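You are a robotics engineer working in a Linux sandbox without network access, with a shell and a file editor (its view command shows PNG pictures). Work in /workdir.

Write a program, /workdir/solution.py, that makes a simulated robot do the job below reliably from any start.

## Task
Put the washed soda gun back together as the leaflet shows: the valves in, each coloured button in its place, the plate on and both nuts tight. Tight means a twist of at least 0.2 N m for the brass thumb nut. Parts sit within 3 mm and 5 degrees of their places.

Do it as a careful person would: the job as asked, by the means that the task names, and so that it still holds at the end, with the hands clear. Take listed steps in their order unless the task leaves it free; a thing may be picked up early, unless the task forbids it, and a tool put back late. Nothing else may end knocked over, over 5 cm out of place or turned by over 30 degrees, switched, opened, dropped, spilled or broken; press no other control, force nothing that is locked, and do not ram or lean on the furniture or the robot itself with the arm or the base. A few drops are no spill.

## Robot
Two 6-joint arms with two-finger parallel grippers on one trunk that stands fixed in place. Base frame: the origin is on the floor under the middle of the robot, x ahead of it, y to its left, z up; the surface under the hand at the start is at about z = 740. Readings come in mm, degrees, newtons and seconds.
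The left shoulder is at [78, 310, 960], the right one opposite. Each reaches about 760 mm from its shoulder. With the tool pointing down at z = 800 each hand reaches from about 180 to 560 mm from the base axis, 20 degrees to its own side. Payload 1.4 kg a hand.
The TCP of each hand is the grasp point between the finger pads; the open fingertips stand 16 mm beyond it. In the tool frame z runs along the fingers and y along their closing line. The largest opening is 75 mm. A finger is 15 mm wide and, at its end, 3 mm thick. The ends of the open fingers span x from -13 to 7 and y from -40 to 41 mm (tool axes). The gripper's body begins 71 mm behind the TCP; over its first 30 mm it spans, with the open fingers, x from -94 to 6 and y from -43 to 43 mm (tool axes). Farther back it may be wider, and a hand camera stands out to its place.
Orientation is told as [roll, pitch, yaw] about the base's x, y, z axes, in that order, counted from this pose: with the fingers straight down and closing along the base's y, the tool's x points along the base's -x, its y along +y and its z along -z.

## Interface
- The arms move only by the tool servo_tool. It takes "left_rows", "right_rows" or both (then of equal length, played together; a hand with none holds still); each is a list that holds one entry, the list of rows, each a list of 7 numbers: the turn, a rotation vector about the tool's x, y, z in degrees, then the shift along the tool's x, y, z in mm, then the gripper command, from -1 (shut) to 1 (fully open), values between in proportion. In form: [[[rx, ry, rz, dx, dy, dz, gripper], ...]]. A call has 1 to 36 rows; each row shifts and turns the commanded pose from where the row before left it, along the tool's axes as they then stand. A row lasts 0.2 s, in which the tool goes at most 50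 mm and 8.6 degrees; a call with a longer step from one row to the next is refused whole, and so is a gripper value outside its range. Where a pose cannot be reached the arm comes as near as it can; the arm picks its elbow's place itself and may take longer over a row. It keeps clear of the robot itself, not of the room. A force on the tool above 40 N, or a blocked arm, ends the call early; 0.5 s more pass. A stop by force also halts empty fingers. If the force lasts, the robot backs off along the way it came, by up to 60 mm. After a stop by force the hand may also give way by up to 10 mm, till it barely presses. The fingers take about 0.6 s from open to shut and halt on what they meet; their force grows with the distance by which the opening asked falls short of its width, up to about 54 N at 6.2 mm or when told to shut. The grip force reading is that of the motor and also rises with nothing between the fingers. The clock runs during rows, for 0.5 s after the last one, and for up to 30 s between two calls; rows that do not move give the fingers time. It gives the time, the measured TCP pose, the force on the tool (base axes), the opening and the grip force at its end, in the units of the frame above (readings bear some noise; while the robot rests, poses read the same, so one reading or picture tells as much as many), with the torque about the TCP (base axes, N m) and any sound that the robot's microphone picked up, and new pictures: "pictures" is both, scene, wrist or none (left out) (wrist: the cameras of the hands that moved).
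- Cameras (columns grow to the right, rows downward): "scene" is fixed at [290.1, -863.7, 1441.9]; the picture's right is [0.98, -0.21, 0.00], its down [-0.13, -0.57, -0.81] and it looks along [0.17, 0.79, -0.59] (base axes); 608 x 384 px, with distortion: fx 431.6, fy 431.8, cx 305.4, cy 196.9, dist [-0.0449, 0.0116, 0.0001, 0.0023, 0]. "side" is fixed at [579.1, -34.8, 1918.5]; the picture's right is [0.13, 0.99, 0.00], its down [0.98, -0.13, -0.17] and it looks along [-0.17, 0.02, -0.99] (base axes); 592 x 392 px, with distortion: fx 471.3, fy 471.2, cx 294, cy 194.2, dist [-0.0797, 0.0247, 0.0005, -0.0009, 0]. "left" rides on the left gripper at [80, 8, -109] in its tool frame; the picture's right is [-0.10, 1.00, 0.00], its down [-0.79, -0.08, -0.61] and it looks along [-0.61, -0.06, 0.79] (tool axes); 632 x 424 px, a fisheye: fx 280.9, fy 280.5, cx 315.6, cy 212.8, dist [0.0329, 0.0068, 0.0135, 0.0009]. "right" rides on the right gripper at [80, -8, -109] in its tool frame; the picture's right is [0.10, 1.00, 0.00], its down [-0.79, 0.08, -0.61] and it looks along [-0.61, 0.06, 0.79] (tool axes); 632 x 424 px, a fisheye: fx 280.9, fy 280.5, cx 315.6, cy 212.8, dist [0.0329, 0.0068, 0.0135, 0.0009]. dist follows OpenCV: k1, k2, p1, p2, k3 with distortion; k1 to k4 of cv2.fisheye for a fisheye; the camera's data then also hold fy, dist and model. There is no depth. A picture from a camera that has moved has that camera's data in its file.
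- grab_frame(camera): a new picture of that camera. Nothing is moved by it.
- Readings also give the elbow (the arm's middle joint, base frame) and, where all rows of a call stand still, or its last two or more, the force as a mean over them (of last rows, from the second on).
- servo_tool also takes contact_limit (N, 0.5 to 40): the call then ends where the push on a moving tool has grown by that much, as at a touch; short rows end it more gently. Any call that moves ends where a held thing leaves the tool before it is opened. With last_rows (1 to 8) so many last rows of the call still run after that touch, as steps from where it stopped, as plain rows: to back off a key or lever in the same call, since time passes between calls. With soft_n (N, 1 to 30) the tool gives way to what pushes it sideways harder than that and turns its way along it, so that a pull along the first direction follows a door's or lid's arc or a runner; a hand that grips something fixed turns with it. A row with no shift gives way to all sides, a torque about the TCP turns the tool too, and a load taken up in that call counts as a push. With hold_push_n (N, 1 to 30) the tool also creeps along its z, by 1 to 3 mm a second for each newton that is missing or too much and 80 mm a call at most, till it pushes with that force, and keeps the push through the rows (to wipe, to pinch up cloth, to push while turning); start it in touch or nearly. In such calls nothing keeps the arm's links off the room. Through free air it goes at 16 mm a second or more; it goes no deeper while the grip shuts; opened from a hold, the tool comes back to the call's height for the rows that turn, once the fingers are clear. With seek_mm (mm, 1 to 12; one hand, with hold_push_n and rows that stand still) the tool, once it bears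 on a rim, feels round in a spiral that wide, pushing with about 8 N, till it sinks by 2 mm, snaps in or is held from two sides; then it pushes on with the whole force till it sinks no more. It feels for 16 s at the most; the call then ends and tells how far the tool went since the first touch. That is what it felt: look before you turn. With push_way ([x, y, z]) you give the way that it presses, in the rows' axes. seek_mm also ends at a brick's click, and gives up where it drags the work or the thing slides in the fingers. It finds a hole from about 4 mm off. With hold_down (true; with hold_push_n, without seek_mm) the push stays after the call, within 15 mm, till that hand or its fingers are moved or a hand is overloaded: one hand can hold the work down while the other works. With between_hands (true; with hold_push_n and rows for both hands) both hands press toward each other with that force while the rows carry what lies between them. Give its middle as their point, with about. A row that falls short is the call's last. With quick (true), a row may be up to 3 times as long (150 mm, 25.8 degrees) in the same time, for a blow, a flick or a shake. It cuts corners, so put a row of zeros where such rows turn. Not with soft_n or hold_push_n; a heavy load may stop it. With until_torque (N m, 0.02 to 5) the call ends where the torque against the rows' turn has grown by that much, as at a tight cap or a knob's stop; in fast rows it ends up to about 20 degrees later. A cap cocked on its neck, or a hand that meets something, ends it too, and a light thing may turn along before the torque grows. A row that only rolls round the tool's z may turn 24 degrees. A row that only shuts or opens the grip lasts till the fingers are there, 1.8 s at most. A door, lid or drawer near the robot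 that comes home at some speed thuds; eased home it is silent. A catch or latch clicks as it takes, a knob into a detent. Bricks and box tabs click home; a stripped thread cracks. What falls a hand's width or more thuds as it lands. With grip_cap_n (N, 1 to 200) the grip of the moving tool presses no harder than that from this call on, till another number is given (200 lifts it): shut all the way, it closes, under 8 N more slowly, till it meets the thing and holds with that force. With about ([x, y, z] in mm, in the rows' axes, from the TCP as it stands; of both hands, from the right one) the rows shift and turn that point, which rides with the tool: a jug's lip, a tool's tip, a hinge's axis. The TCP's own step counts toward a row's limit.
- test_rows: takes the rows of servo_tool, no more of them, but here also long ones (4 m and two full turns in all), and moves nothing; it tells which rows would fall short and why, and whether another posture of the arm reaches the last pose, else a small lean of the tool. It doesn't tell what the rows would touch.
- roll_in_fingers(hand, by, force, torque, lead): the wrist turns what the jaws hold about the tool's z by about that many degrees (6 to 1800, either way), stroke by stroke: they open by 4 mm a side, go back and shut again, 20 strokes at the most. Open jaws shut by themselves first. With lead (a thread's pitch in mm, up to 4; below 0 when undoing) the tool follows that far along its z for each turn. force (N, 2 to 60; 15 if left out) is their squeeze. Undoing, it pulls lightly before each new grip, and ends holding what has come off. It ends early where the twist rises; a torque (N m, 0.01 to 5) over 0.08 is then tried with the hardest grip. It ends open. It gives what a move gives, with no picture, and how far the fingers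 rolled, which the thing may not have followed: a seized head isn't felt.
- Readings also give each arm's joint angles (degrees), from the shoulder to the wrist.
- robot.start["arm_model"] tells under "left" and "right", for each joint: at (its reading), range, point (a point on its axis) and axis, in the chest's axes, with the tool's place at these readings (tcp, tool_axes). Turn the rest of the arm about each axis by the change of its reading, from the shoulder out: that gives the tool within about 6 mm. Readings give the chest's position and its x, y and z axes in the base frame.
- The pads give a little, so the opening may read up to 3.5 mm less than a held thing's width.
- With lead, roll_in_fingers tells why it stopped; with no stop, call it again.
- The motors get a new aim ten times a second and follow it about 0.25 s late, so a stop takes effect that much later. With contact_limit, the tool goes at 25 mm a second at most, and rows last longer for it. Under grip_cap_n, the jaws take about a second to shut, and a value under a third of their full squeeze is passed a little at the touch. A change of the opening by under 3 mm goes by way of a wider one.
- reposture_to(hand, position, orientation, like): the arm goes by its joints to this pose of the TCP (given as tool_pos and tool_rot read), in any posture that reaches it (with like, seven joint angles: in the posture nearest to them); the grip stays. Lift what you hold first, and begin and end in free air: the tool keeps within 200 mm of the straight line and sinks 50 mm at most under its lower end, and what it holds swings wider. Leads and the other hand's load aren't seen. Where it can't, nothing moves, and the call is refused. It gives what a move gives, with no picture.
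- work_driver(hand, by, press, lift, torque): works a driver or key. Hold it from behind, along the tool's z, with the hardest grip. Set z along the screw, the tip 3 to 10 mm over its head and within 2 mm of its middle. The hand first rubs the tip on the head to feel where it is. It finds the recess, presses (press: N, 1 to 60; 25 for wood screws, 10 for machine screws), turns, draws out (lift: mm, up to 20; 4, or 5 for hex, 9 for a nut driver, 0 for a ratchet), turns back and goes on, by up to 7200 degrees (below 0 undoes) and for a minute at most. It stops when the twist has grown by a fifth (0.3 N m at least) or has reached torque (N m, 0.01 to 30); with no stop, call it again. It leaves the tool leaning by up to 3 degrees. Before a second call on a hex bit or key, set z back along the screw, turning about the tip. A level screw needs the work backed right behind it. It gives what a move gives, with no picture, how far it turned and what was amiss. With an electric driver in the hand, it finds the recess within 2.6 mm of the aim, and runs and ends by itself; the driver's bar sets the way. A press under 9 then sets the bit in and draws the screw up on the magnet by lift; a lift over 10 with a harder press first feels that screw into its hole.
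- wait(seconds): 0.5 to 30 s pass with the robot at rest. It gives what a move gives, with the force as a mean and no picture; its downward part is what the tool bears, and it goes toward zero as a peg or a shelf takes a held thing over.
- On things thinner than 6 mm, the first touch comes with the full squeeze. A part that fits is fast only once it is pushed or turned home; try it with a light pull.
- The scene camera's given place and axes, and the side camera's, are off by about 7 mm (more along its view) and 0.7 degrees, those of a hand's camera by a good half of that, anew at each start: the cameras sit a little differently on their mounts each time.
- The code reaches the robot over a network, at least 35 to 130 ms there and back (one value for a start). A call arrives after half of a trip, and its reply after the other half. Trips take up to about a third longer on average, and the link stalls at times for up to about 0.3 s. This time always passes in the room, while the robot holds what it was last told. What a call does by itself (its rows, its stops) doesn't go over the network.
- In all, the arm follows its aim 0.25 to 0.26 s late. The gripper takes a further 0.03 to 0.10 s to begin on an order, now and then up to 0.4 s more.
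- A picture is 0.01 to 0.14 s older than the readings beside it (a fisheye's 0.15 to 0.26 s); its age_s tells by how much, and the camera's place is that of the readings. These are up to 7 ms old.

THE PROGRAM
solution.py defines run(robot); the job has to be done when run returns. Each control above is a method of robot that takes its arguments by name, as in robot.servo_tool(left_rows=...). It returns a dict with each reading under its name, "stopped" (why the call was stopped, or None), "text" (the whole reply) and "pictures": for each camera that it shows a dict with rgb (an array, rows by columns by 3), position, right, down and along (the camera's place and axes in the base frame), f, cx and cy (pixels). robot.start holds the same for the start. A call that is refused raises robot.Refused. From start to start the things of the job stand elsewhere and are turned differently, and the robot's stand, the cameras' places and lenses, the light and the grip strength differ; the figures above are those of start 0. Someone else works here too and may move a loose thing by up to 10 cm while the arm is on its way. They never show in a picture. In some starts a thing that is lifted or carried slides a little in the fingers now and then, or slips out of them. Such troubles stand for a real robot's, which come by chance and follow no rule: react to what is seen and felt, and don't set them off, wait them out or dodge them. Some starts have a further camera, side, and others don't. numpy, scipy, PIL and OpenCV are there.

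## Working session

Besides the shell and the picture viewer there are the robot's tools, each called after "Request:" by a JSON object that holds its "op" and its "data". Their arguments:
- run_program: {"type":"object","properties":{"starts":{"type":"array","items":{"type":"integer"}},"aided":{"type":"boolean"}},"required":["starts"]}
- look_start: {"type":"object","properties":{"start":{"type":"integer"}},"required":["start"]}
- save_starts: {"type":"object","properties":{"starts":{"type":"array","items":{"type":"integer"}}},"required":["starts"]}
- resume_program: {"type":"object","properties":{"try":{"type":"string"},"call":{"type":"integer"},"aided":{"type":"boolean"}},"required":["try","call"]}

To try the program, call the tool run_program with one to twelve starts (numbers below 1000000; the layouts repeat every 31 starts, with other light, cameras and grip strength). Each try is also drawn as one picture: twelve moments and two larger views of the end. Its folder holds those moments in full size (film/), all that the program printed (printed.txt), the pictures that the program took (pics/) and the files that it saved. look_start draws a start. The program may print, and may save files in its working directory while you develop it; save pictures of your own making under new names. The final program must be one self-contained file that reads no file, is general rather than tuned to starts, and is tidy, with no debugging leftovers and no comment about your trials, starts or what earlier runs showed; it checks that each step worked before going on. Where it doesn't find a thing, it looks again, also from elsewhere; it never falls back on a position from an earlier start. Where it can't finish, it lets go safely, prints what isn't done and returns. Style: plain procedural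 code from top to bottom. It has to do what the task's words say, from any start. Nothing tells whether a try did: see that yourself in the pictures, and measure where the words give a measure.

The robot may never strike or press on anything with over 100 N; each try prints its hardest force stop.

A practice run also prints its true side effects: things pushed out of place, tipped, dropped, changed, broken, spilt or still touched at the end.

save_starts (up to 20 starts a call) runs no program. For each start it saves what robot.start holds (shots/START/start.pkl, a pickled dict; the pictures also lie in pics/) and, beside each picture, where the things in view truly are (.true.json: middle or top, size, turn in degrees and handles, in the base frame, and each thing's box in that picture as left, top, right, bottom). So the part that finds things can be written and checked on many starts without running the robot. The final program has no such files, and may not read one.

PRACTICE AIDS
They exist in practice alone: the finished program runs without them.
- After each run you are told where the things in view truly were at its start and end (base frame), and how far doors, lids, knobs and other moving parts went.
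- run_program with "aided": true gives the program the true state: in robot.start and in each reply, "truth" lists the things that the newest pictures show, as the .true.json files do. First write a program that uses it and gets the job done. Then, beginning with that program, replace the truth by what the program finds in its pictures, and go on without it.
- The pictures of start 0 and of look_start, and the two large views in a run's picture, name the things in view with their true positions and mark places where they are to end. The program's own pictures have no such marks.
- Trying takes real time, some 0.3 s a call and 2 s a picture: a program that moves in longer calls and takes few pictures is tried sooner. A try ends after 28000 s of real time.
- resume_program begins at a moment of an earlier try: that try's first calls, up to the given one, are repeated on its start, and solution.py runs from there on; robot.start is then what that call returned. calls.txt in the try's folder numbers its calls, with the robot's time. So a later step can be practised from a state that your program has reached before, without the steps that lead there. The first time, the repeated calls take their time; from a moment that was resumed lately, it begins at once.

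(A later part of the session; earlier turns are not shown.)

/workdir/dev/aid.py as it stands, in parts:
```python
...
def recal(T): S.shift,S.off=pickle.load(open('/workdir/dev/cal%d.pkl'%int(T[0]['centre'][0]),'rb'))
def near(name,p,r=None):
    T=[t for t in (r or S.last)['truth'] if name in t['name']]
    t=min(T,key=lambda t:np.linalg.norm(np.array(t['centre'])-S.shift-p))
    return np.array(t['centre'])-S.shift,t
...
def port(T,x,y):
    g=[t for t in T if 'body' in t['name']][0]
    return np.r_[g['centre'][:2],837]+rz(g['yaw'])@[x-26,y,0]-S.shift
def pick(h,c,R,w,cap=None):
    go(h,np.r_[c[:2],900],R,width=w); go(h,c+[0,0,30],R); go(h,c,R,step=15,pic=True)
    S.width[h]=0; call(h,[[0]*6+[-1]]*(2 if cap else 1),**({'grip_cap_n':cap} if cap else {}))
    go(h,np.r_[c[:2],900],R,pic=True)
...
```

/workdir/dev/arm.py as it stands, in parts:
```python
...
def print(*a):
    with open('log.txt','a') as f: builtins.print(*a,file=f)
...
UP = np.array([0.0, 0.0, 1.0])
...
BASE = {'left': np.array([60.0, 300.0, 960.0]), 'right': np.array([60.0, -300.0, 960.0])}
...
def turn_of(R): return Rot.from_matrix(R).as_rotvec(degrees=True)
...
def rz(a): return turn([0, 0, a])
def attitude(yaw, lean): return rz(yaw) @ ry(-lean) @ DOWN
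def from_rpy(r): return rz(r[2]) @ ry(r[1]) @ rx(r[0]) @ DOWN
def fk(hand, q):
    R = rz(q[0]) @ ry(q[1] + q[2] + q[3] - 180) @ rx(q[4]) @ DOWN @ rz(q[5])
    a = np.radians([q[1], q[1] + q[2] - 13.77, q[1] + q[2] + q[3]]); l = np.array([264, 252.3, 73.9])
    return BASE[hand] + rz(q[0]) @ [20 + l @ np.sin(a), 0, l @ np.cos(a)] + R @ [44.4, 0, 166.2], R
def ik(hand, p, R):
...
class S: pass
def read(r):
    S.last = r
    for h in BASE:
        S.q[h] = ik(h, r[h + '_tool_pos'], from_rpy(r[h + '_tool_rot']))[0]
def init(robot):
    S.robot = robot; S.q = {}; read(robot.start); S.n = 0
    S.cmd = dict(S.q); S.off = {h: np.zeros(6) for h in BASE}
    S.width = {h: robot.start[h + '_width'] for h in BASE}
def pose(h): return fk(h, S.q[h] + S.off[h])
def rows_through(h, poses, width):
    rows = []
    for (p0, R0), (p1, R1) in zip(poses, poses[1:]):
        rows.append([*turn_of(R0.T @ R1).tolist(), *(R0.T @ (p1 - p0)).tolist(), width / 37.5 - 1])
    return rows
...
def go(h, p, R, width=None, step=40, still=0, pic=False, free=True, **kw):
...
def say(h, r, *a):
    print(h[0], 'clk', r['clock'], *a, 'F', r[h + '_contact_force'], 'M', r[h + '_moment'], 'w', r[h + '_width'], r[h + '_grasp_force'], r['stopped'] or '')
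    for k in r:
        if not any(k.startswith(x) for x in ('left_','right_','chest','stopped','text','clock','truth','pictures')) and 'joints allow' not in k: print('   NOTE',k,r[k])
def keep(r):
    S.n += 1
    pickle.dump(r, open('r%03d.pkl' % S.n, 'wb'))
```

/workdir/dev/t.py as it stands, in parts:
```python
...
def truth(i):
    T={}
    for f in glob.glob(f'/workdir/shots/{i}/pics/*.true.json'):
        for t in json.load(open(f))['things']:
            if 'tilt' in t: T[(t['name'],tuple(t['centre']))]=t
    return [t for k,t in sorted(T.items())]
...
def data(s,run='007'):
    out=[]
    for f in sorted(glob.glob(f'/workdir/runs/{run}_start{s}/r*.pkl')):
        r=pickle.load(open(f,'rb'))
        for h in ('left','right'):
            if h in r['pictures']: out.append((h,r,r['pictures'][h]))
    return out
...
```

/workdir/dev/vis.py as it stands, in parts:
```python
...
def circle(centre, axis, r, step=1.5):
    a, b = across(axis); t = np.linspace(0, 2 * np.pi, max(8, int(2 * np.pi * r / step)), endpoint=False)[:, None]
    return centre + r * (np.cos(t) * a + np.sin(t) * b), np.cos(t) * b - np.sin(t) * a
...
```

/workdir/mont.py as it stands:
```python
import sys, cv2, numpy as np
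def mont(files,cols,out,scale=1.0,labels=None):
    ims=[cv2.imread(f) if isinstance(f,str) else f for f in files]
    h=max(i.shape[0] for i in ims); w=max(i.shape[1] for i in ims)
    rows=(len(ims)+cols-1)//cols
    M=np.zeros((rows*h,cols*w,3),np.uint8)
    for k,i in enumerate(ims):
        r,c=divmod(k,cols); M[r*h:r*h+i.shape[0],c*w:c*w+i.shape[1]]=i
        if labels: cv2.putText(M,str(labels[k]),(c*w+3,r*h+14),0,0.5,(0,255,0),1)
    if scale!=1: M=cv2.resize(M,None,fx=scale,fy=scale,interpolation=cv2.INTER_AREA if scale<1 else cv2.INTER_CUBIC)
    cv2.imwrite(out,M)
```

```bash
cd /workdir/dev; cat > a6.py <<'EOF'
from t import *
L=pickle.load(open('../runs/011_start3/moves.pkl','rb'))
for tag in dict.fromkeys(l[0] for l in L):
    for h in BASE:
        E=np.array([l[2][h]-l[1][h] for l in L if l[0]==tag])[1:]; Q=np.array([l[4][h]-l[3][h] for l in L if l[0]==tag])[1:]
        print(tag,h[0],E.mean(0),E.std(0,ddof=1),Q.mean(0),Q.std(0,ddof=1))
EOF
python a6.py
```

```text
(25, 0) l [2.34 0.13 5.22] [0.39 0.43 1.23] [ 0.12 -0.32 -0.68  0.41  0.15  0.07] [0.08 0.24 0.18 0.23 0.1  0.08]
(25, 0) r [-0.22  2.08  5.26] [0.36 0.75 1.47] [ 0.05 -0.55 -0.38  0.36  0.52  0.06] [0.08 0.26 0.14 0.21 0.11 0.17]
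(25, 1) l [ 3.1  -0.36  6.01] [0.5  0.49 1.7 ] [ 0.1  -0.04 -1.27  0.86  0.2  -0.04] [0.05 0.21 0.33 0.26 0.11 0.11]
(25, 1) r [0.79 2.32 6.97] [0.65 0.3  1.56] [ 0.01 -0.39 -0.99  0.82  0.49  0.12] [0.09 0.29 0.35 0.29 0.12 0.13]
(25, 2) l [ 2.71 -1.09  4.74] [0.69 0.81 2.53] [ 0.03  0.2  -1.33  0.89  0.14 -0.17] [0.12 0.33 0.22 0.14 0.08 0.18]
(25, 2) r [1.99 0.67 5.55] [0.48 0.61 2.11] [-0.16 -0.06 -1.15  0.91  0.25 -0.09] [0.11 0.39 0.11 0.1  0.07 0.21]
(25, 3) l [ 2.58 -0.07  7.3 ] [0.48 0.27 1.45] [ 0.08 -0.32 -1.17  0.93  0.21  0.13] [0.05 0.18 0.18 0.18 0.06 0.09]
(25, 3) r [-0.3   2.27  7.62] [0.65 0.42 1.12] [ 0.09 -0.63 -0.83  0.9   0.47  0.17] [0.09 0.19 0.2  0.17 0.13 0.08]
(25, 4) l [2.34 0.11 6.42] [0.43 0.37 1.47] [ 0.1  -0.41 -0.82  0.6   0.2   0.06] [0.07 0.19 0.13 0.11 0.1  0.13]
(25, 4) r [-0.17  2.63  7.91] [0.42 0.41 1.79] [ 0.1  -0.62 -0.89  0.9   0.52  0.14] [0.07 0.25 0.14 0.18 0.19 0.11]
(-20, 0) l [1.23 1.05 4.65] [0.35 0.45 2.71] [ 0.18 -0.07 -0.96  0.96  0.09  0.05] [0.07 0.36 0.2  0.2  0.13 0.16]
(-20, 0) r [-0.61  2.45  3.29] [0.33 0.63 1.18] [ 0.23 -0.36 -0.21  0.18  0.23  0.36] [0.07 0.24 0.14 0.15 0.07 0.19]
(-20, 1) l [0.75 0.59 4.41] [0.75 0.3  2.39] [ 0.07 -0.14 -0.8   0.84  0.15 -0.04] [0.07 0.29 0.25 0.18 0.1  0.1 ]
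(-20, 1) r [-0.59  2.76  3.83] [0.55 0.42 1.81] [ 0.24 -0.36 -0.32  0.28  0.28  0.47] [0.06 0.21 0.17 0.11 0.07 0.1 ]
(-20, 2) l [-0.28 -0.55  2.88] [0.74 0.63 2.45] [-0.05  0.03 -0.69  0.79 -0.05 -0.2 ] [0.1  0.36 0.11 0.1  0.04 0.17]
(-20, 2) r [-0.38  1.68  4.55] [0.49 0.81 2.16] [ 0.12 -0.4  -0.43  0.46  0.24  0.21] [0.11 0.31 0.14 0.12 0.04 0.21]
(-20, 3) l [0.37 0.72 4.5 ] [0.46 0.28 2.59] [ 0.05 -0.12 -0.86  0.98  0.14  0.06] [0.07 0.42 0.26 0.23 0.11 0.11]
(-20, 3) r [-1.23  2.61  5.1 ] [0.49 0.43 2.75] [ 0.26 -0.68 -0.13  0.27  0.28  0.49] [0.08 0.41 0.27 0.25 0.06 0.06]
(-20, 4) l [0.38 0.69 3.71] [0.65 0.23 2.45] [ 0.08 -0.09 -0.72  0.84  0.09 -0.05] [0.07 0.36 0.35 0.24 0.11 0.11]
(-20, 4) r [-1.35  3.01  5.23] [0.68 0.63 2.53] [ 0.35 -0.68 -0.17  0.28  0.22  0.48] [0.1  0.23 0.34 0.23 0.06 0.12]
```

```bash
cd /workdir/dev
cat > a7.py <<'EOF'
from t import *
import arm
def jac(h,q):
    p,R=arm.fk(h,q); J=[]
    for e in np.eye(6)*.01:
        a,B=arm.fk(h,q+e); J.append(np.r_[(a-p)/1000,np.radians(arm.turn_of(B@R.T))]/np.radians(.01))
    return np.array(J).T
np.set_printoptions(precision=2)
for s in (0,3,5):
  L=pickle.load(open(f'../runs/008_start{s}/moves.pkl','rb'))
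  for h in ('left','right'):
    E=[];T=[]
    for c0,Tg,still,r in L:
        q=ik(h,np.array(r[h+'_tool_pos']),from_rpy(r[h+'_tool_rot']))[0]; E.append(q-ik(h,*Tg[h])[0]); T.append(jac(h,q).T@np.r_[r[h+'_contact_force'],r[h+'_moment']])
    E=np.array(E);T=np.array(T); K=(E*T).sum(0)/(E*E).sum(0)
    print(s,h[0],'K Nm/deg',K,'res deg',(E-T/K).std(0),'mean',(E-T/K).mean(0))
EOF
python a7.py
```

```text
0 l K Nm/deg [ 0.46 -0.17  1.14 -0.33 -0.04  0.09] res deg [0.41 1.85 0.43 1.39 2.31 0.57] mean [-0.04  0.66 -0.09  0.41 -0.02 -0.05]
0 r K Nm/deg [ 0.31 -0.18  0.72 -0.26 -0.02  0.05] res deg [0.62 1.53 0.55 1.59 5.33 1.08] mean [ 0.08  0.23  0.04 -0.03 -0.03  0.19]
3 l K Nm/deg [ 0.23 -0.19  0.93 -0.24  0.01  0.07] res deg [ 0.87  1.47  0.46  1.71 14.67  0.62] mean [-0.08  0.37  0.04  0.26 -0.56 -0.11]
3 r K Nm/deg [ 0.26 -0.24  0.93 -0.4  -0.01  0.08] res deg [0.79 1.27 0.49 1.12 8.45 0.63] mean [ 0.11  0.37 -0.08  0.07 -0.42  0.17]
5 l K Nm/deg [ 0.14 -0.2   0.95 -0.24 -0.02  0.11] res deg [1.31 1.42 0.47 1.75 3.71 0.42] mean [-0.22  0.31 -0.1   0.46  0.39 -0.02]
5 r K Nm/deg [ 0.32 -0.21  0.95 -0.26 -0.02  0.07] res deg [0.66 1.31 0.43 1.78 4.25 0.69] mean [ 0.11  0.12  0.11  0.01 -0.65  0.07]
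```

```bash
cd /workdir; cat > dev/e8.py <<'EOF'
def run(robot):
    init(robot); log=[]; rng=np.random.default_rng(0)
    for h,p,R in (('left',[330,90,768],attitude(-35,15)),('right',[450,-100,768],attitude(60,25)),('right',[400,-260,768],attitude(-50,5))):
        p=np.array(p,float)
        go(h,np.r_[p[:2],900],R,width=0); go(h,p+[0,0,15],R)
        for d in ([0,0,-10],[0,0,-20],[-5,0,-30],[-10,0,-40],[-20,0,-50],[-20,10,-50],[-20,-10,-50],[-35,0,-50],[-10,0,-50],[-10,0,-30],[0,0,-15]):
            out=(p-BASE[h])*[1,1,0]; out/=np.linalg.norm(out)
            r=go(h,p+out*d[0]+np.cross(UP,out)*d[1]+UP*d[2],R,free=False,still=2,step=10)
            log.append((h,S.cmd[h],S.q[h],{k:v for k,v in r.items() if k not in('truth','pictures')}))
        go(h,np.r_[p[:2],900],R); go(h,BASE[h]+[230,0,0],attitude(0,0))
    pickle.dump(log,open('moves.pkl','wb'))
EOF
cat dev/arm.py dev/e8.py > solution.py
```

```text
(no output)
```

Request:
{"op": "run_program", "data": {"starts": [0]}}

```text
start 0: the program ran to its end; ended at 69 s after 45 calls; force stops 1, the hardest at 44 N; side effects: none; picture: runs/012_start0/film.png
truly, at the start (base frame, mm): soda gun body middle [488.0, 63.0, 805.0], turned -90.0 degrees; gun valve middle [257.0, 177.0, 753.0], turned 56.0 degrees; blue gun button middle [401.0, 66.0, 758.0], turned 94.0 degrees; gun valve middle [578.0, 234.0, 753.0], turned -150.0 degrees; brown gun button middle [314.0, -205.0, 758.0], turned 45.0 degrees; gun valve middle [555.0, 91.0, 763.0], turned -11.0 degrees; yellow gun button middle [557.0, -229.0, 758.0], turned 128.0 degrees; gun valve middle [573.0, 410.0, 745.0], turned -5.0 degrees; green gun button middle [300.0, -24.0, 758.0], turned 55.0 degrees; gun valve middle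 [363.0, 10.0, 763.0], turned 171.0 degrees; red gun button middle [284.0, -67.0, 758.0], turned 156.0 degrees; gun valve middle [559.0, 185.0, 763.0], turned 4.0 degrees; orange gun button middle [492.0, -308.0, 748.0], turned 2.0 degrees; button plate middle [353.0, 216.0, 761.0], turned -90.0 degrees; brass thumb nut middle [444.0, 219.0, 761.0], turned -23.0 degrees; brass thumb nut middle [373.0, -156.0, 761.0], turned -133.0 degrees
truly, at the end (base frame, mm): soda gun body middle [488.0, 63.0, 805.0], turned -90.0 degrees; gun valve middle [257.0, 177.0, 753.0], turned 56.0 degrees; blue gun button middle [401.0, 67.0, 758.0], turned 94.0 degrees; gun valve middle [578.0, 234.0, 753.0], turned -150.0 degrees; brown gun button middle [314.0, -205.0, 758.0], turned 45.0 degrees; gun valve middle [555.0, 91.0, 763.0], turned -11.0 degrees; yellow gun button middle [557.0, -229.0, 758.0], turned 128.0 degrees; gun valve middle [573.0, 410.0, 745.0], turned -5.0 degrees; green gun button middle [301.0, -24.0, 758.0], turned 55.0 degrees; gun valve middle [364.0, 11.0, 763.0], turned 171.0 degrees; red gun button middle [285.0, -67.0, 758.0], turned 156.0 degrees; gun valve middle [559.0, 185.0, 763.0], turned 4.0 degrees; orange gun button middle [492.0, -308.0, 748.0], turned 2.0 degrees; button plate middle [353.0, 216.0, 761.0], turned -90.0 degrees; brass thumb nut middle [444.0, 219.0, 761.0], turned -23.0 degrees; brass thumb nut middle [373.0, -155.0, 761.0], turned -133.0 degrees
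```

```bash
cd /workdir/dev; cat > a7.py <<'EOF'
from t import *
import arm
def jac(h,q):
    p,R=arm.fk(h,q); J=[]
    for e in np.eye(6)*.01:
        a,B=arm.fk(h,q+e); J.append(np.r_[(a-p)/1000,np.radians(arm.turn_of(B@R.T))]/np.radians(.01))
    return np.array(J).T
np.set_printoptions(precision=2)
L=pickle.load(open(f'../runs/012_start0/moves.pkl','rb'))
E=[];T=[]
for h,c,q,r in L:
    E.append(q-c); T.append(jac(h,q).T@np.r_[r[h+'_mean force'],r[h+'_moment']]); print(h[0],E[-1],T[-1],r[h+'_mean force'],arm.fk(h,q)[0].round(1),(arm.fk(h,c)[0]-arm.fk(h,q)[0]).round(1))
E=np.array(E);T=np.array(T); K=(E*T).sum(0)/(E*E).sum(0)
print('K Nm/deg',K,'res deg',(E-T/K).std(0),'mean',(E-T/K).mean(0))
EOF
python a7.py
```

```text
l [-0.2  -1.87 -0.97  1.84  0.34  0.22] [ 0.02 -3.01 -1.27  0.25  0.   -0.02] [-1.36, 1.05, 10.46] [331.4  88.6 766.4] [ -4.7   3.7 -13.1]
l [-0.23 -3.51 -1.25  3.76  0.32 -0.33] [ 0.11 -4.6  -1.63  0.63  0.07  0.01] [-2.68, 2.41, 16.64] [331.2  88.5 765.9] [ -4.4   4.3 -22.5]
l [-0.27 -5.09 -1.75  4.94 -0.32 -0.35] [-0.02 -7.29 -2.97  0.65 -0.05 -0.04] [-3.73, 2.7, 25.78] [331.2  88.8 765.6] [ -7.    9.  -32.1]
l [-0.34 -6.39 -2.32  6.41  0.39 -0.32] [ 0.18 -8.89 -3.34  0.92  0.12  0.07] [-4.8, 4.48, 32.07] [329.7  89.1 763.6] [-11.  10. -40.]Traceback (most recent call last):
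  File "/workdir/dev/a7.py", line 12, in <module>
    E.append(q-c); T.append(jac(h,q).T@np.r_[r[h+'_mean force'],r[h+'_moment']]); print(h[0],E[-1],T[-1],r[h+'_mean force'],arm.fk(h,q)[0].round(1),(arm.fk(h,c)[0]-arm.fk(h,q)[0]).round(1))
                                             ~^^^^^^^^^^^^^^^^^
KeyError: 'left_mean force'
```

```bash
cd /workdir/dev; sed -i "s/for h,c,q,r in L:/for h,c,q,r in [l for k,l in enumerate(L) if k<4 or k>10]:/" a7.py; python a7.py; grep -n stopped ../runs/012_start0/log.txt | cut -c1-400
```

```text
l [-0.2  -1.87 -0.97  1.84  0.34  0.22] [ 0.02 -3.01 -1.27  0.25  0.   -0.02] [-1.36, 1.05, 10.46] [331.4  88.6 766.4] [ -4.7   3.7 -13.1]
l [-0.23 -3.51 -1.25  3.76  0.32 -0.33] [ 0.11 -4.6  -1.63  0.63  0.07  0.01] [-2.68, 2.41, 16.64] [331.2  88.5 765.9] [ -4.4   4.3 -22.5]
l [-0.27 -5.09 -1.75  4.94 -0.32 -0.35] [-0.02 -7.29 -2.97  0.65 -0.05 -0.04] [-3.73, 2.7, 25.78] [331.2  88.8 765.6] [ -7.    9.  -32.1]
l [-0.34 -6.39 -2.32  6.41  0.39 -0.32] [ 0.18 -8.89 -3.34  0.92  0.12  0.07] [-4.8, 4.48, 32.07] [329.7  89.1 763.6] [-11.  10. -40.]
r [ 0.16 -1.14 -0.94  1.44  0.12  0.3 ] [-0.05 -2.28 -0.89  0.1   0.1   0.07] [-1.3, -0.77, 6.3] [ 451.  -100.3  763. ] [ -3.3  -3.4 -11.1]
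r [ 0.17 -2.47 -1.23  3.03 -0.36  0.41] [-0.43 -4.45 -1.59  0.28  0.01  0.04] [-2.75, -2.56, 12.45] [450.7 -99.2 762.6] [ -4.2  -2.5 -20.4]
r [ 0.13 -3.45 -2.1   4.26 -0.17  0.48] [-0.35 -6.55 -2.27  0.38  0.13  0.05] [-4.65, -3.38, 18.33] [450.7 -99.6 762.1] [ -8.6  -4.9 -29.8]
r [-0.05 -4.68 -2.4   4.82  0.83  0.58] [-0.28 -8.24 -2.56  0.66  0.28  0.13] [-6.97, -4.41, 23.74] [ 450.9 -100.3  761.4] [-12.4  -8.4 -39.2]
r [-0.23 -5.91 -2.57  4.24  0.79  0.83] [-0.53 -9.15 -2.77  0.57  0.24  0.11] [-7.94, -5.56, 26.62] [449.5 -99.8 760.6] [-21.3 -11.1 -48.2]
r [-1.16 -6.   -2.46  4.17  0.05  0.18] [-1.17 -9.3  -2.48  0.79 -0.05  0.08] [-8.57, -7.51, 27.64] [448.9 -98.7 760.6] [-25.6  -3.2 -48.2]
r [ 0.15 -5.81 -2.36  3.58  2.29  1.75] [ 0.09 -8.14 -1.74  1.01  0.66  0.32] [-9.96, -4.73, 24.88] [ 451.5 -102.6  760.6] [-18.5 -17.6 -48. ]
r [-0.8  -5.16 -2.86  0.7   2.36  0.5 ] [-0.62 -8.24 -2.95 -0.12  0.28  0.06] [-5.9, -4.73, 23.3] [ 449.1 -100.7  759.8] [-34.3 -17.1 -47.2]
r [-0.73 -6.15 -1.55  5.62  1.91  0.73] [-0.56 -8.42 -1.22  1.65  0.35  0.24] [-11.3, -7.37, 26.46] [450.8 -99.5 761.1] [-10.1  -5.2 -46.1]
r [-0.35 -3.17 -2.25  3.09  1.08  0.67] [-0.48 -6.2  -2.13  0.32  0.15  0.09] [-4.38, -3.52, 17.47] [450.4 -99.1 761.7] [-13.   -7.1 -29.5]
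r [-0.13 -1.8  -0.18  1.33  0.54  0.67] [-0.18 -1.56  0.3   0.71  0.06  0.1 ] [-3.75, -2.37, 5.67] [450.8 -98.3 763. ] [ -1.2  -1.7 -12.9]
r [ 0.04 -1.38 -0.98  1.77  0.32  0.05] [-0.21 -2.22 -0.66  0.51  0.11 -0.07] [-1.71, -0.8, 7.86] [ 400.6 -258.6  764.3] [ -4.4  -1.4 -11.2]
r [ 0.16 -2.84 -1.32  3.54  0.04  0.27] [-0.13 -3.55 -1.06  0.85  0.25 -0.09] [-2.67, -0.65, 12.68] [ 400.7 -258.9  764.1] [ -4.9  -1.4 -20.6]
r [-0.03 -3.71 -2.81  5.78  1.06 -0.13] [-0.33 -6.29 -2.94  0.68  0.33 -0.08] [-1.16, -1.14, 20.55] [ 400.5 -259.6  763.7] [ -9.7  -3.3 -30.4]
r [-0.18 -4.95 -3.81  7.62  1.   -0.5 ] [-0.7  -8.21 -3.51  1.1   0.27 -0.18] [-2.64, -2.46, 27.47] [ 400.3 -258.9  763.4] [-14.5  -2.4 -40. ]
r [-0.17 -6.47 -3.49  6.99  1.91 -0.6 ] [-0.64 -9.49 -3.96  1.16  0.57 -0.17] [-3.71, -2.45, 32.41] [ 397.5 -259.5  759.8] [-21.6  -5.2 -46.2]
r [-1.17 -6.51 -3.72  7.3   0.06 -1.35] [-1.69 -9.94 -3.69  1.53 -0.11 -0.34] [-5.29, -5.78, 34.67] [ 397.2 -258.3  759.9] [-22.7   5.6 -46.3]
r [ 0.27 -6.32 -3.43  6.9   3.29  0.35] [-0.41 -8.82 -3.39  1.34  0.83 -0.08] [-4.28, -1.68, 30.79] [ 397.9 -260.8  760. ] [-21.3 -11.6 -46.1]
r [-0.91 -6.64 -3.39  4.04  2.88 -0.62] [-1.3  -9.53 -4.14  0.75  0.38 -0.14] [-3.95, -4.47, 32.75] [ 395.5 -259.9  759.1] [-34.8  -4.4 -45.3]
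r [-0.78 -6.29 -2.41 12.12  2.3  -0.89] [-1.17 -8.95 -1.95  2.66  0.42 -0.39] [-8.69, -4.54, 33.77] [ 399.1 -258.9  759.9] [  9.2  -1.2 -44.7]
r [-0.45 -3.6  -3.14  5.15  1.59 -0.7 ] [-0.66 -6.24 -3.23  0.37  0.25 -0.11] [-0.27, -2.15, 19.81] [ 400.3 -258.9  763.8] [-14.4  -2.4 -30.5]
r [-0.1  -1.85 -0.72  3.09  0.66 -0.38] [-0.06 -1.92  0.25  1.13  0.19 -0.17] [-4.09, -0.71, 8.45] [ 401.1 -258.6  764.3] [  1.6  -1.1 -13.6]
K Nm/deg [1.1  1.5  1.04 0.18 0.21 0.21] res deg [0.29 0.49 0.45 1.73 0.56 0.36] mean [ 0.13  0.04 -0.03  0.08 -0.11  0.17]
7:l clk 10.6 aim [314.2 102.3 718. ] err [12.1 -9.  48.9] [-1.1 -1.4 -0. ] F [-0.2, 0.5, 2.4] M [-0.02, 0.01, 0.02] w 0.1 0.9 stopped in row 3 (left hand): the force on the tool passed its limit at 44 N (the readings are from after the stop); the commanded pose is now the measured one
```

```bash
cd /workdir/dev
cat > a8.py <<'EOF'
from t import *
for i in range(31):
    T=truth(i); g=[t for t in T if 'body' in t['name']][0]; p=[t for t in T if 'plate' in t['name']][0]
    c=np.array(g['centre']); R=rz(g['yaw']); D=lambda x:[int(np.linalg.norm((c+R@[x-26,0,0]-BASE[h])[:2])) for h in BASE]
    rel=(c-p['centre'])[:2]
    print(i,c[:2],'yaw',g['yaw'],'tilt',g['tilt'],'studs L/R',D(-58),D(58),'plate',p['centre'][:2],p['yaw'],'rel',rel)
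EOF
python a8.py
```

```text
0 [488.  63.] yaw -90.0 tilt 0 studs L/R [454, 618] [505, 541] plate [353.0, 216.0] -90.0 rel [ 135. -153.]
1 [543.  17.] yaw 100.0 tilt 0 studs L/R [617, 549] [539, 591] plate [400.0, 155.0] -90.0 rel [ 143. -138.]
2 [535. 153.] yaw -90.0 tilt 0 studs L/R [479, 716] [507, 634] plate [400.0, 305.0] -90.0 rel [ 135. -152.]
3 [585.  53.] yaw -90.0 tilt 0 studs L/R [549, 683] [594, 615] plate [450.0, 205.0] -90.0 rel [ 135. -152.]
4 [585.   3.] yaw -90.0 tilt 0 studs L/R [566, 652] [619, 590] plate [450.0, 155.0] -90.0 rel [ 135. -152.]
5 [525. -32.] yaw -89.0 tilt 0 studs L/R [525, 582] [590, 521] plate [389.0, 119.0] -89.0 rel [ 136. -151.]
6 [590. -19.] yaw -174.0 tilt 1 studs L/R [687, 678] [593, 570] plate [443.0, 157.0] -90.0 rel [ 147. -176.]
7 [602.  35.] yaw 5.0 tilt 1 studs L/R [533, 563] [630, 665] plate [389.0, 156.0] -91.0 rel [ 213. -121.]
8 [535.   3.] yaw -90.0 tilt 0 studs L/R [520, 612] [577, 546] plate [400.0, 155.0] -90.0 rel [ 135. -152.]
9 [515. 158.] yaw -174.0 tilt 4 studs L/R [554, 712] [447, 621] plate [300.0, 205.0] -90.0 rel [215. -47.]
10 [576.  64.] yaw -12.0 tilt 1 studs L/R [485, 577] [598, 653] plate [400.0, 205.0] -90.0 rel [ 176. -141.]
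11 [548.  69.] yaw 93.0 tilt 3 studs L/R [584, 568] [525, 630] plate [350.0, 205.0] -90.0 rel [ 198. -136.]
12 [588.   7.] yaw 20.0 tilt 3 studs L/R [552, 528] [625, 642] plate [350.0, 155.0] -90.0 rel [ 238. -148.]
13 [535. -47.] yaw -90.0 tilt 0 studs L/R [542, 582] [607, 523] plate [400.0, 105.0] -90.0 rel [ 135. -152.]
14 [485. 103.] yaw -90.0 tilt 0 studs L/R [439, 646] [482, 564] plate [350.0, 255.0] -90.0 rel [ 135. -152.]
15 [535.   3.] yaw -90.0 tilt 0 studs L/R [520, 612] [577, 546] plate [400.0, 155.0] -90.0 rel [ 135. -152.]
16 [495.  74.] yaw -74.0 tilt 0 studs L/R [436, 613] [512, 561] plate [300.0, 205.0] -90.0 rel [ 195. -131.]
17 [493. -73.] yaw -84.0 tilt 0 studs L/R [513, 525] [595, 478] plate [390.0, 103.0] -90.0 rel [ 103. -176.]
18 [485. -47.] yaw -90.0 tilt 0 studs L/R [499, 542] [569, 479] plate [350.0, 105.0] -90.0 rel [ 135. -152.]
19 [628.  30.] yaw -1.0 tilt 1 studs L/R [553, 586] [658, 684] plate [400.0, 155.0] -90.0 rel [ 228. -125.]
20 [530.  30.] yaw 92.0 tilt 0 studs L/R [590, 533] [525, 592] plate [400.0, 205.0] -90.0 rel [ 130. -175.]
21 [578. -72.] yaw -89.0 tilt 0 studs L/R [591, 603] [657, 554] plate [440.0, 77.0] -89.0 rel [ 138. -149.]
22 [485. -97.] yaw -90.0 tilt 0 studs L/R [527, 512] [603, 458] plate [350.0, 55.0] -90.0 rel [ 135. -152.]
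23 [523.  85.] yaw 134.0 tilt 4 studs L/R [589, 614] [480, 600] plate [300.0, 205.0] -90.0 rel [ 223. -120.]
24 [621.  -6.] yaw -4.0 tilt 1 studs L/R [563, 563] [668, 660] plate [400.0, 205.0] -90.0 rel [ 221. -211.]
25 [645.  13.] yaw -27.0 tilt 1 studs L/R [567, 619] [683, 682] plate [450.0, 155.0] -90.0 rel [ 195. -142.]
26 [500.  64.] yaw -92.0 tilt 0 studs L/R [468, 629] [514, 550] plate [399.0, 205.0] -90.0 rel [ 101. -141.]
27 [599. -76.] yaw 86.0 tilt 0 studs L/R [704, 551] [641, 598] plate [400.0, 55.0] -90.0 rel [ 199. -131.]
28 [485.   3.] yaw -90.0 tilt 0 studs L/R [475, 574] [537, 504] plate [350.0, 155.0] -90.0 rel [ 135. -152.]
29 [ 547. -172.] yaw 122.0 tilt 1 studs L/R [760, 534] [647, 494] plate [279.0, 145.0] -45.0 rel [ 268. -317.]
30 [573. -36.] yaw 167.0 tilt 1 studs L/R [692, 643] [583, 552] plate [400.0, 155.0] -90.0 rel [ 173. -191.]
```

```bash
cd /workdir/dev; python - <<'EOF'
from t import *
ims=[]
for i in range(31):
    im=np.full((330,250,3),255,np.uint8); f=lambda p:(int((p[0]-150)*.35)+10,int((500-p[1])*.33))
    T=truth(i); p=[t for t in T if 'plate' in t['name']][0]
    def box(c,s,yaw,col):
        P=np.array([f(np.array(c)+rz(yaw)@[a*s[0]/2,b*s[1]/2,0]) for a,b in((1,1),(1,-1),(-1,-1),(-1,1))]); cv2.polylines(im,[P],True,col,1)
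    box(np.array(p['centre'])+[70,-150,0],[660,300],-90,(255,180,100))
    for h in BASE:
        for r in (480,600): cv2.circle(im,f(BASE[h]),int(r*.34),(220,220,220),1)
    for t in T:
        if t['size'][0]>100:
            box(t['centre'],t['size'],t['yaw'],(0,0,0))
            if 'body' in t['name']:
                for x in (-84,32): cv2.circle(im,f(np.array(t['centre'])+rz(t['yaw'])@[x,0,0]),2,(0,0,0),-1)
        else:
            cv2.circle(im,f(t['centre']),4 if 'valve' not in t['name'] else 3,(0,0,255) if 'button' in t['name'] else (0,160,200) if 'nut' in t['name'] else (0,140,0),-1 if t['tilt']<10 else 1)
    ims.append(im)
mont(ims,8,'../v/a.png',0.95,[str(i) for i in range(31)])
EOF
```

```text
(no output)
```

View /workdir/v/a.png

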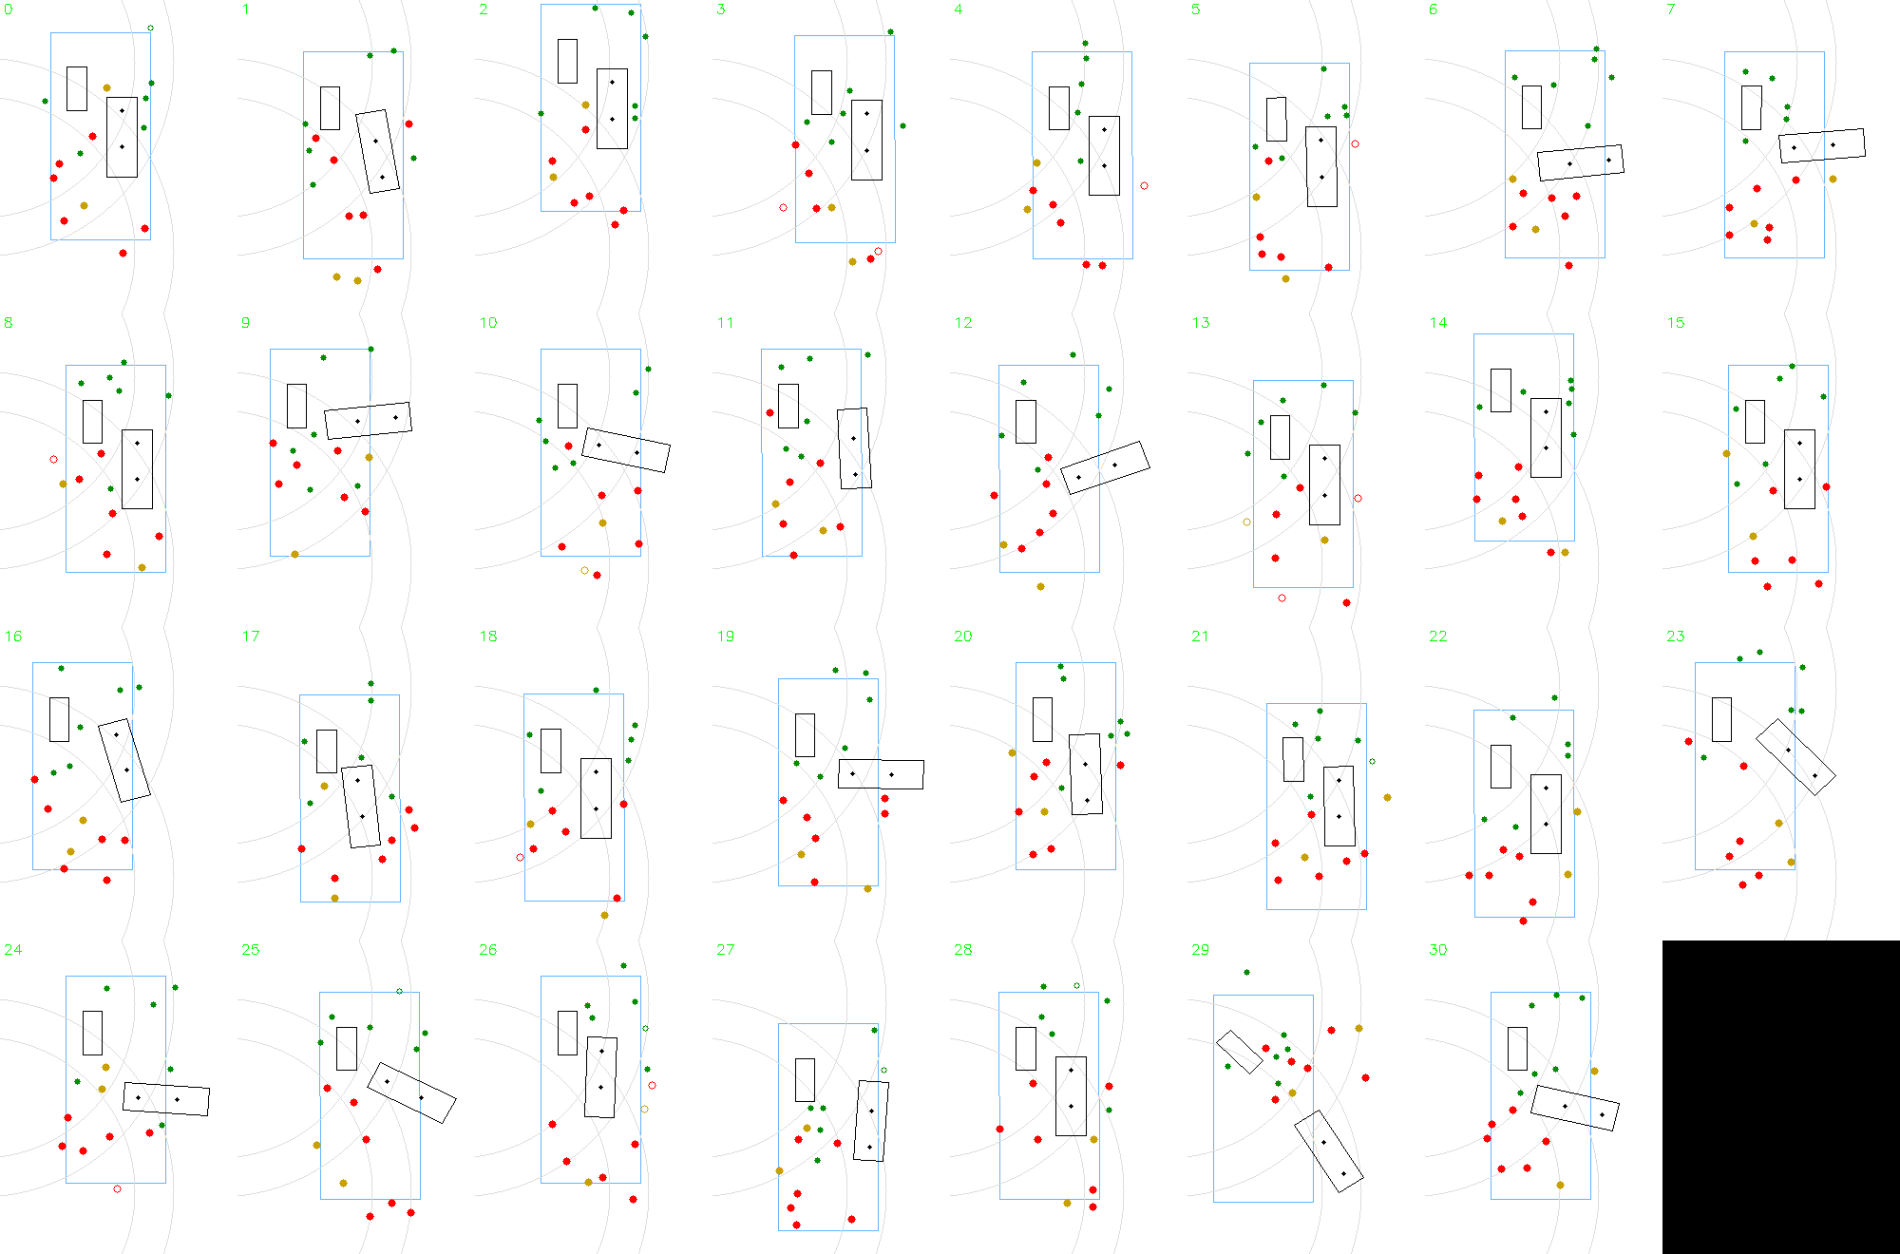

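```bash
cd /workdir; python - <<'EOF'
s=open('dev/arm.py').read()
a=s.index('def rows_through'); b=s.index('def say')
new='''STIFF = np.array([1.4, 1.4, 1.4, 0.175, 0.175, 0.175])
def joints_for(h, p, R, push=0.0, at=(0, 0, 0)):
    q = ik(h, p, R)[0]
    if push:
        z = [(lambda a, B: (a + B @ at)[2])(*fk(h, q + e)) for e in np.vstack([np.zeros(6), np.eye(6) * 0.1])]
        q = q - push * (np.array(z[1:]) - z[0]) / np.radians(0.1) / 1000 / STIFF
    return q - S.off[h]
def follow(h, path, width=None, pic=False, **kw):
    if width is not None: S.width[h] = width
    rows = []; q0 = S.cmd[h]; p0, R0 = fk(h, q0)
    for q in path:
        for n in range(1, 80):
            poses = [(p0, R0)] + [fk(h, q0 + (q - q0) * (k + 1) / n) for k in range(n)]
            part = [[*turn_of(A.T @ B).tolist(), *(A.T @ (b - a)).tolist(), S.width[h] / 37.5 - 1] for (a, A), (b, B) in zip(poses, poses[1:])]
            if all(np.linalg.norm(r[:3]) < 8.4 and np.linalg.norm(r[3:6]) < 45 for r in part): break
        rows += part; q0 = q; p0, R0 = poses[-1]
    for i in range(0, len(rows), 36):
        r = S.robot.servo_tool(**{h + '_rows': [rows[i:i + 36]]}, pictures='wrist' if pic and i + 36 >= len(rows) else 'none', **kw)
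        short = r['stopped'] or any('out of reach' in k for k in r)
        if short: break
    read(r); S.cmd[h] = S.q[h] if short else q0
    say(h, r, pose(h)[0], 'cmd-', fk(h, q0 + S.off[h])[0] - pose(h)[0], turn_of(fk(h, q0 + S.off[h])[1] @ pose(h)[1].T))
    if pic: keep(r)
    return r
def straight(h, a, b, R, step=10, push=0.0):
    n = int(np.linalg.norm(np.subtract(b, a)) / step) + 1
    return [joints_for(h, a + np.subtract(b, a) * (k + 1) / n, R, push) for k in range(n)]
def go(h, p, R, width=None, pic=False, still=0, **kw):
    return follow(h, [joints_for(h, p, R)] * (1 + still), width, pic, **kw)
def lowering(h, p, R, rise=28):
    top = joints_for(h, p + rise * UP, R)
    return [top + 1.5 * np.array([1, 0, 0, 0, 1, 1])] * 2 + [top] * 2 + straight(h, p + rise * UP, p, R, 7.5)
'''
open('dev/arm.py','w').write(s[:a]+new+s[b:])
s=open('dev/aid.py').read(); a=s.index('def pick(')
open('dev/aid.py','w').write(s[:a]+'''def settle(h,p,R,width=None,n=2,pic=True):
    trim=np.array([0,0,-3.])
    for k in range(n):
        follow(h,lowering(h,p+trim+UP*(8 if k<n-1 else 0),R),width,pic=pic and k==n-1)
        if k<n-1: trim+=p+8*UP-pose(h)[0]
    return p+trim
def grip(h,w,n=1,pic=True,**kw): return follow(h,[S.cmd[h]]*n,w,pic,**kw)
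''')
EOF
cat > dev/e9.py <<'EOF'
def run(robot):
    init(robot); T=tt.truth(0); h='left'; recal(T)
    P=port(T,58,0); R=attitude(-32,25)
    go(h,P+[0,0,90],R,width=30)
    c=settle(h,P+[0,0,21]-R[:,2]*5,R); grip(h,0)
    g=lambda: print('   gun',near('body',P)[1])
    for F in (4,8,11,14):
        follow(h,[joints_for(h,c,R,-F)]*2,pic=F>10); 
    g()
    for z in (10,25,45):
        follow(h,[joints_for(h,c+UP*z,R,-14)]*3,pic=True); g(); print(S.last['left_mean force'] if 'left_mean force' in S.last else '')
    R2=rz(-35)@R
    follow(h,[joints_for(h,c+UP*45+[-2*k,-5*k,0],rz(-3.5*k)@R,-14) for k in range(1,11)],pic=True); g()
    follow(h,[joints_for(h,c+UP*45+[-2*k,-5*k,0],rz(-3.5*k)@R,-14) for k in range(9,-1,-1)],pic=True); g()
    follow(h,straight(h,c+UP*45,c,R,6,-14)+[joints_for(h,c,R,-F) for F in (10,6,3,0)],pic=True); g()
    grip(h,30); go(h,c+UP*70,R,pic=True); g()
EOF
cat dev/arm.py dev/aid.py dev/e9.py > solution.py
```

```text
(no output)
```

Request:
{"op": "run_program", "data": {"starts": [0], "aided": true}}

```text
start 0: the program ran to its end; ended at 27 s after 16 calls; force stops 0; side effects: none; picture: runs/013_start0/film.png
truly, at the start (base frame, mm): soda gun body middle [488.0, 63.0, 805.0], turned -90.0 degrees; gun valve middle [257.0, 177.0, 753.0], turned 56.0 degrees; blue gun button middle [401.0, 66.0, 758.0], turned 94.0 degrees; gun valve middle [578.0, 234.0, 753.0], turned -150.0 degrees; brown gun button middle [314.0, -205.0, 758.0], turned 45.0 degrees; gun valve middle [555.0, 91.0, 763.0], turned -11.0 degrees; yellow gun button middle [557.0, -229.0, 758.0], turned 128.0 degrees; gun valve middle [573.0, 410.0, 745.0], turned -5.0 degrees; green gun button middle [300.0, -24.0, 758.0], turned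 55.0 degrees; gun valve middle [363.0, 10.0, 763.0], turned 171.0 degrees; red gun button middle [284.0, -67.0, 758.0], turned 156.0 degrees; gun valve middle [559.0, 185.0, 763.0], turned 4.0 degrees; orange gun button middle [492.0, -308.0, 748.0], turned 2.0 degrees; button plate middle [353.0, 216.0, 761.0], turned -90.0 degrees; brass thumb nut middle [444.0, 219.0, 761.0], turned -23.0 degrees; brass thumb nut middle [373.0, -156.0, 761.0], turned -133.0 degrees
truly, at the end (base frame, mm): soda gun body middle [486.0, 25.0, 805.0], turned -98.0 degrees; gun valve middle [257.0, 177.0, 753.0], turned 56.0 degrees; blue gun button middle [401.0, 66.0, 758.0], turned 94.0 degrees; gun valve middle [578.0, 234.0, 753.0], turned -150.0 degrees; brown gun button middle [314.0, -205.0, 758.0], turned 45.0 degrees; gun valve middle [555.0, 91.0, 763.0], turned -11.0 degrees; yellow gun button middle [557.0, -229.0, 758.0], turned 128.0 degrees; gun valve middle [573.0, 410.0, 745.0], turned -5.0 degrees; green gun button middle [300.0, -24.0, 758.0], turned 55.0 degrees; gun valve middle [363.0, 11.0, 763.0], turned 171.0 degrees; red gun button middle [284.0, -67.0, 758.0], turned 156.0 degrees; gun valve middle [559.0, 185.0, 763.0], turned 4.0 degrees; orange gun button middle [492.0, -308.0, 748.0], turned 2.0 degrees; button plate middle [353.0, 216.0, 761.0], turned -90.0 degrees; brass thumb nut middle [444.0, 219.0, 761.0], turned -23.0 degrees; brass thumb nut middle [373.0, -156.0, 761.0], turned -133.0 degrees
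```

```bash
cd /workdir; cat runs/013_start0/log.txt | cut -c1-260
```

```text
l clk 3.5 [485.3  33.8 929.7] cmd- [ 3.6 -2.7 -2.7] [-0.1 -0.3  0.1] F [-3.0, 2.4, -0.4] M [0.03, 0.02, -0.01] w 30.1 0.1 
l clk 5.7 [490.3  34.  876.1] cmd- [-3.2 -1.8 -8.5] [ 0.2  0.5 -0.1] F [0.6, 0.0, 0.9] M [0.04, 0.0, -0.01] w 30.1 0.1 
l clk 7.8 [487.4  32.5 861.9] cmd- [-3.6 -2.  -7.8] [ 0.2  0.9 -0. ] F [0.6, -0.1, 0.8] M [0.03, -0.02, -0.03] w 30.1 0.0 
l clk 8.8 [486.2  30.6 861.6] cmd- [-2.4 -0.1 -7.5] [0.5 0.6 0.1] F [-0.6, 1.7, 0.9] M [-0.06, 0.03, -0.02] w 5.0 53.9 
l clk 9.9 [486.2  29.9 861.8] cmd- [ 8.1 -6.1 10.5] [-1.3 -2.4  0.1] F [-3.1, 3.4, -2.2] M [-0.12, -0.07, -0.1] w 5.0 54.0 
l clk 10.8 [486.6  30.1 863. ] cmd- [ 17.6 -12.6  28.4] [-3.3 -5.4  0.1] F [-1.1, 1.3, -6.1] M [-0.06, 0.01, 0.0] w 5.0 54.4 
l clk 11.8 [487.1  30.1 863.7] cmd- [ 24.1 -17.   42.6] [-4.6 -7.6  0.1] F [-0.2, 0.3, -8.4] M [0.0, 0.04, 0.01] w 5.0 53.9 
l clk 12.8 [487.5  30.2 864.1] cmd- [ 30.2 -21.2  57.5] [-6.  -9.9  0.1] F [-2.6, 2.6, -12.4] M [-0.1, -0.09, 0.0] w 5.0 54.4 
   gun {'name': 'soda gun body', 'centre': [488.0, 63.0, 805.0], 'size': [254.0, 90.0, 110.0], 'yaw': -90.0, 'tilt': 0, 'foot_top_z': [750.0, 860.0]}
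l clk 14.0 [486.5  30.4 865.3] cmd- [ 30.2 -20.7  66.5] [ -6.2 -10.    0.1] F [-1.9, 0.9, -15.3] M [-0.04, -0.02, 0.04] w 5.0 54.1 
   gun {'name': 'soda gun body', 'centre': [487.0, 63.0, 806.0], 'size': [254.0, 90.0, 110.0], 'yaw': -90.0, 'tilt': 0, 'foot_top_z': [750.0, 861.0]}
[-0.66, 0.64, -14.92]
l clk 15.2 [480.7  32.  869.6] cmd- [ 34.5 -21.3  77.4] [ -6.6 -11.8   0.1] F [-1.7, 1.4, -17.3] M [-0.29, -0.03, 0.0] w 4.9 54.3 
   gun {'name': 'soda gun body', 'centre': [482.0, 64.0, 809.0], 'size': [254.0, 90.0, 110.0], 'yaw': -93.0, 'tilt': 2, 'foot_top_z': [750.0, 867.0]}
[-1.7, 1.76, -17.37]
l clk 16.4 [470.9  35.9 876.7] cmd- [ 42.1 -23.9  90.4] [ -7.5 -14.8   0.1] F [-3.2, 2.4, -20.7] M [-0.46, 0.14, 0.07] w 4.9 54.0 
   gun {'name': 'soda gun body', 'centre': [473.0, 65.0, 814.0], 'size': [254.0, 90.0, 110.0], 'yaw': -97.0, 'tilt': 4, 'foot_top_z': [749.0, 878.0]}
[-3.4, 2.73, -20.71]
l clk 19.0 [455.1  -2.9 882.7] cmd- [ 31.7 -37.8  84.2] [-10.6 -12.7  -2.3] F [-1.8, 4.1, -18.5] M [-0.09, 0.26, 0.06] w 4.9 54.3 
   gun {'name': 'soda gun body', 'centre': [463.0, 24.0, 818.0], 'size': [254.0, 90.0, 110.0], 'yaw': -108.0, 'tilt': 6, 'foot_top_z': [749.0, 887.0]}
l clk 21.7 [486.9  11.4 893. ] cmd- [26.2  0.6 74. ] [ -4.4 -10.5   2.4] F [8.1, -7.2, -12.6] M [0.0, 0.27, -0.11] w 4.9 54.1 
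   gun {'name': 'soda gun body', 'centre': [492.0, 32.0, 827.0], 'size': [254.0, 90.0, 110.0], 'yaw': -92.0, 'tilt': 11, 'foot_top_z': [748.0, 907.0]}
l clk 24.7 [482.8  -1.9 863.1] cmd- [ 1.  32.4 -9. ] [4.8 1.7 3.5] F [-3.1, -4.6, -1.5] M [0.29, -0.29, -0.03] w 5.0 53.9 
   gun {'name': 'soda gun body', 'centre': [486.0, 25.0, 805.0], 'size': [254.0, 90.0, 110.0], 'yaw': -98.0, 'tilt': 0, 'foot_top_z': [750.0, 860.0]}
l clk 25.8 [483.3  10.9 860.7] cmd- [ 0.5 19.6 -6.6] [3.3 0.7 1.8] F [-0.1, -4.2, 1.3] M [-0.02, 0.0, 0.0] w 30.7 0.9 
l clk 26.8 [481.9  26.9 913. ] cmd- [ 1.9  3.6 11.1] [ 0.1 -1.2  0.1] F [2.0, -1.3, -0.8] M [-0.04, 0.0, 0.01] w 30.3 0.1 
   gun {'name': 'soda gun body', 'centre': [486.0, 25.0, 805.0], 'size': [254.0, 90.0, 110.0], 'yaw': -98.0, 'tilt': 0, 'foot_top_z': [750.0, 860.0]}
```

```bash
cd /workdir/dev
python - <<'EOF'
from t import *
ims=[]
for s in (3,5,10,24,25,29):
    D=[(h,r,p) for h,r,p in data(s) if isinstance(r.get('tag'),dict) and 'body' in r['tag']['name']]
    if D: ims.append(cv2.rotate((255*(D[0][2]['rgb'][...,::-1]/255)**.7).astype(np.uint8),cv2.ROTATE_180))
mont(ims,3,'../v/a.png')
EOF
```

```text
(no output)
```

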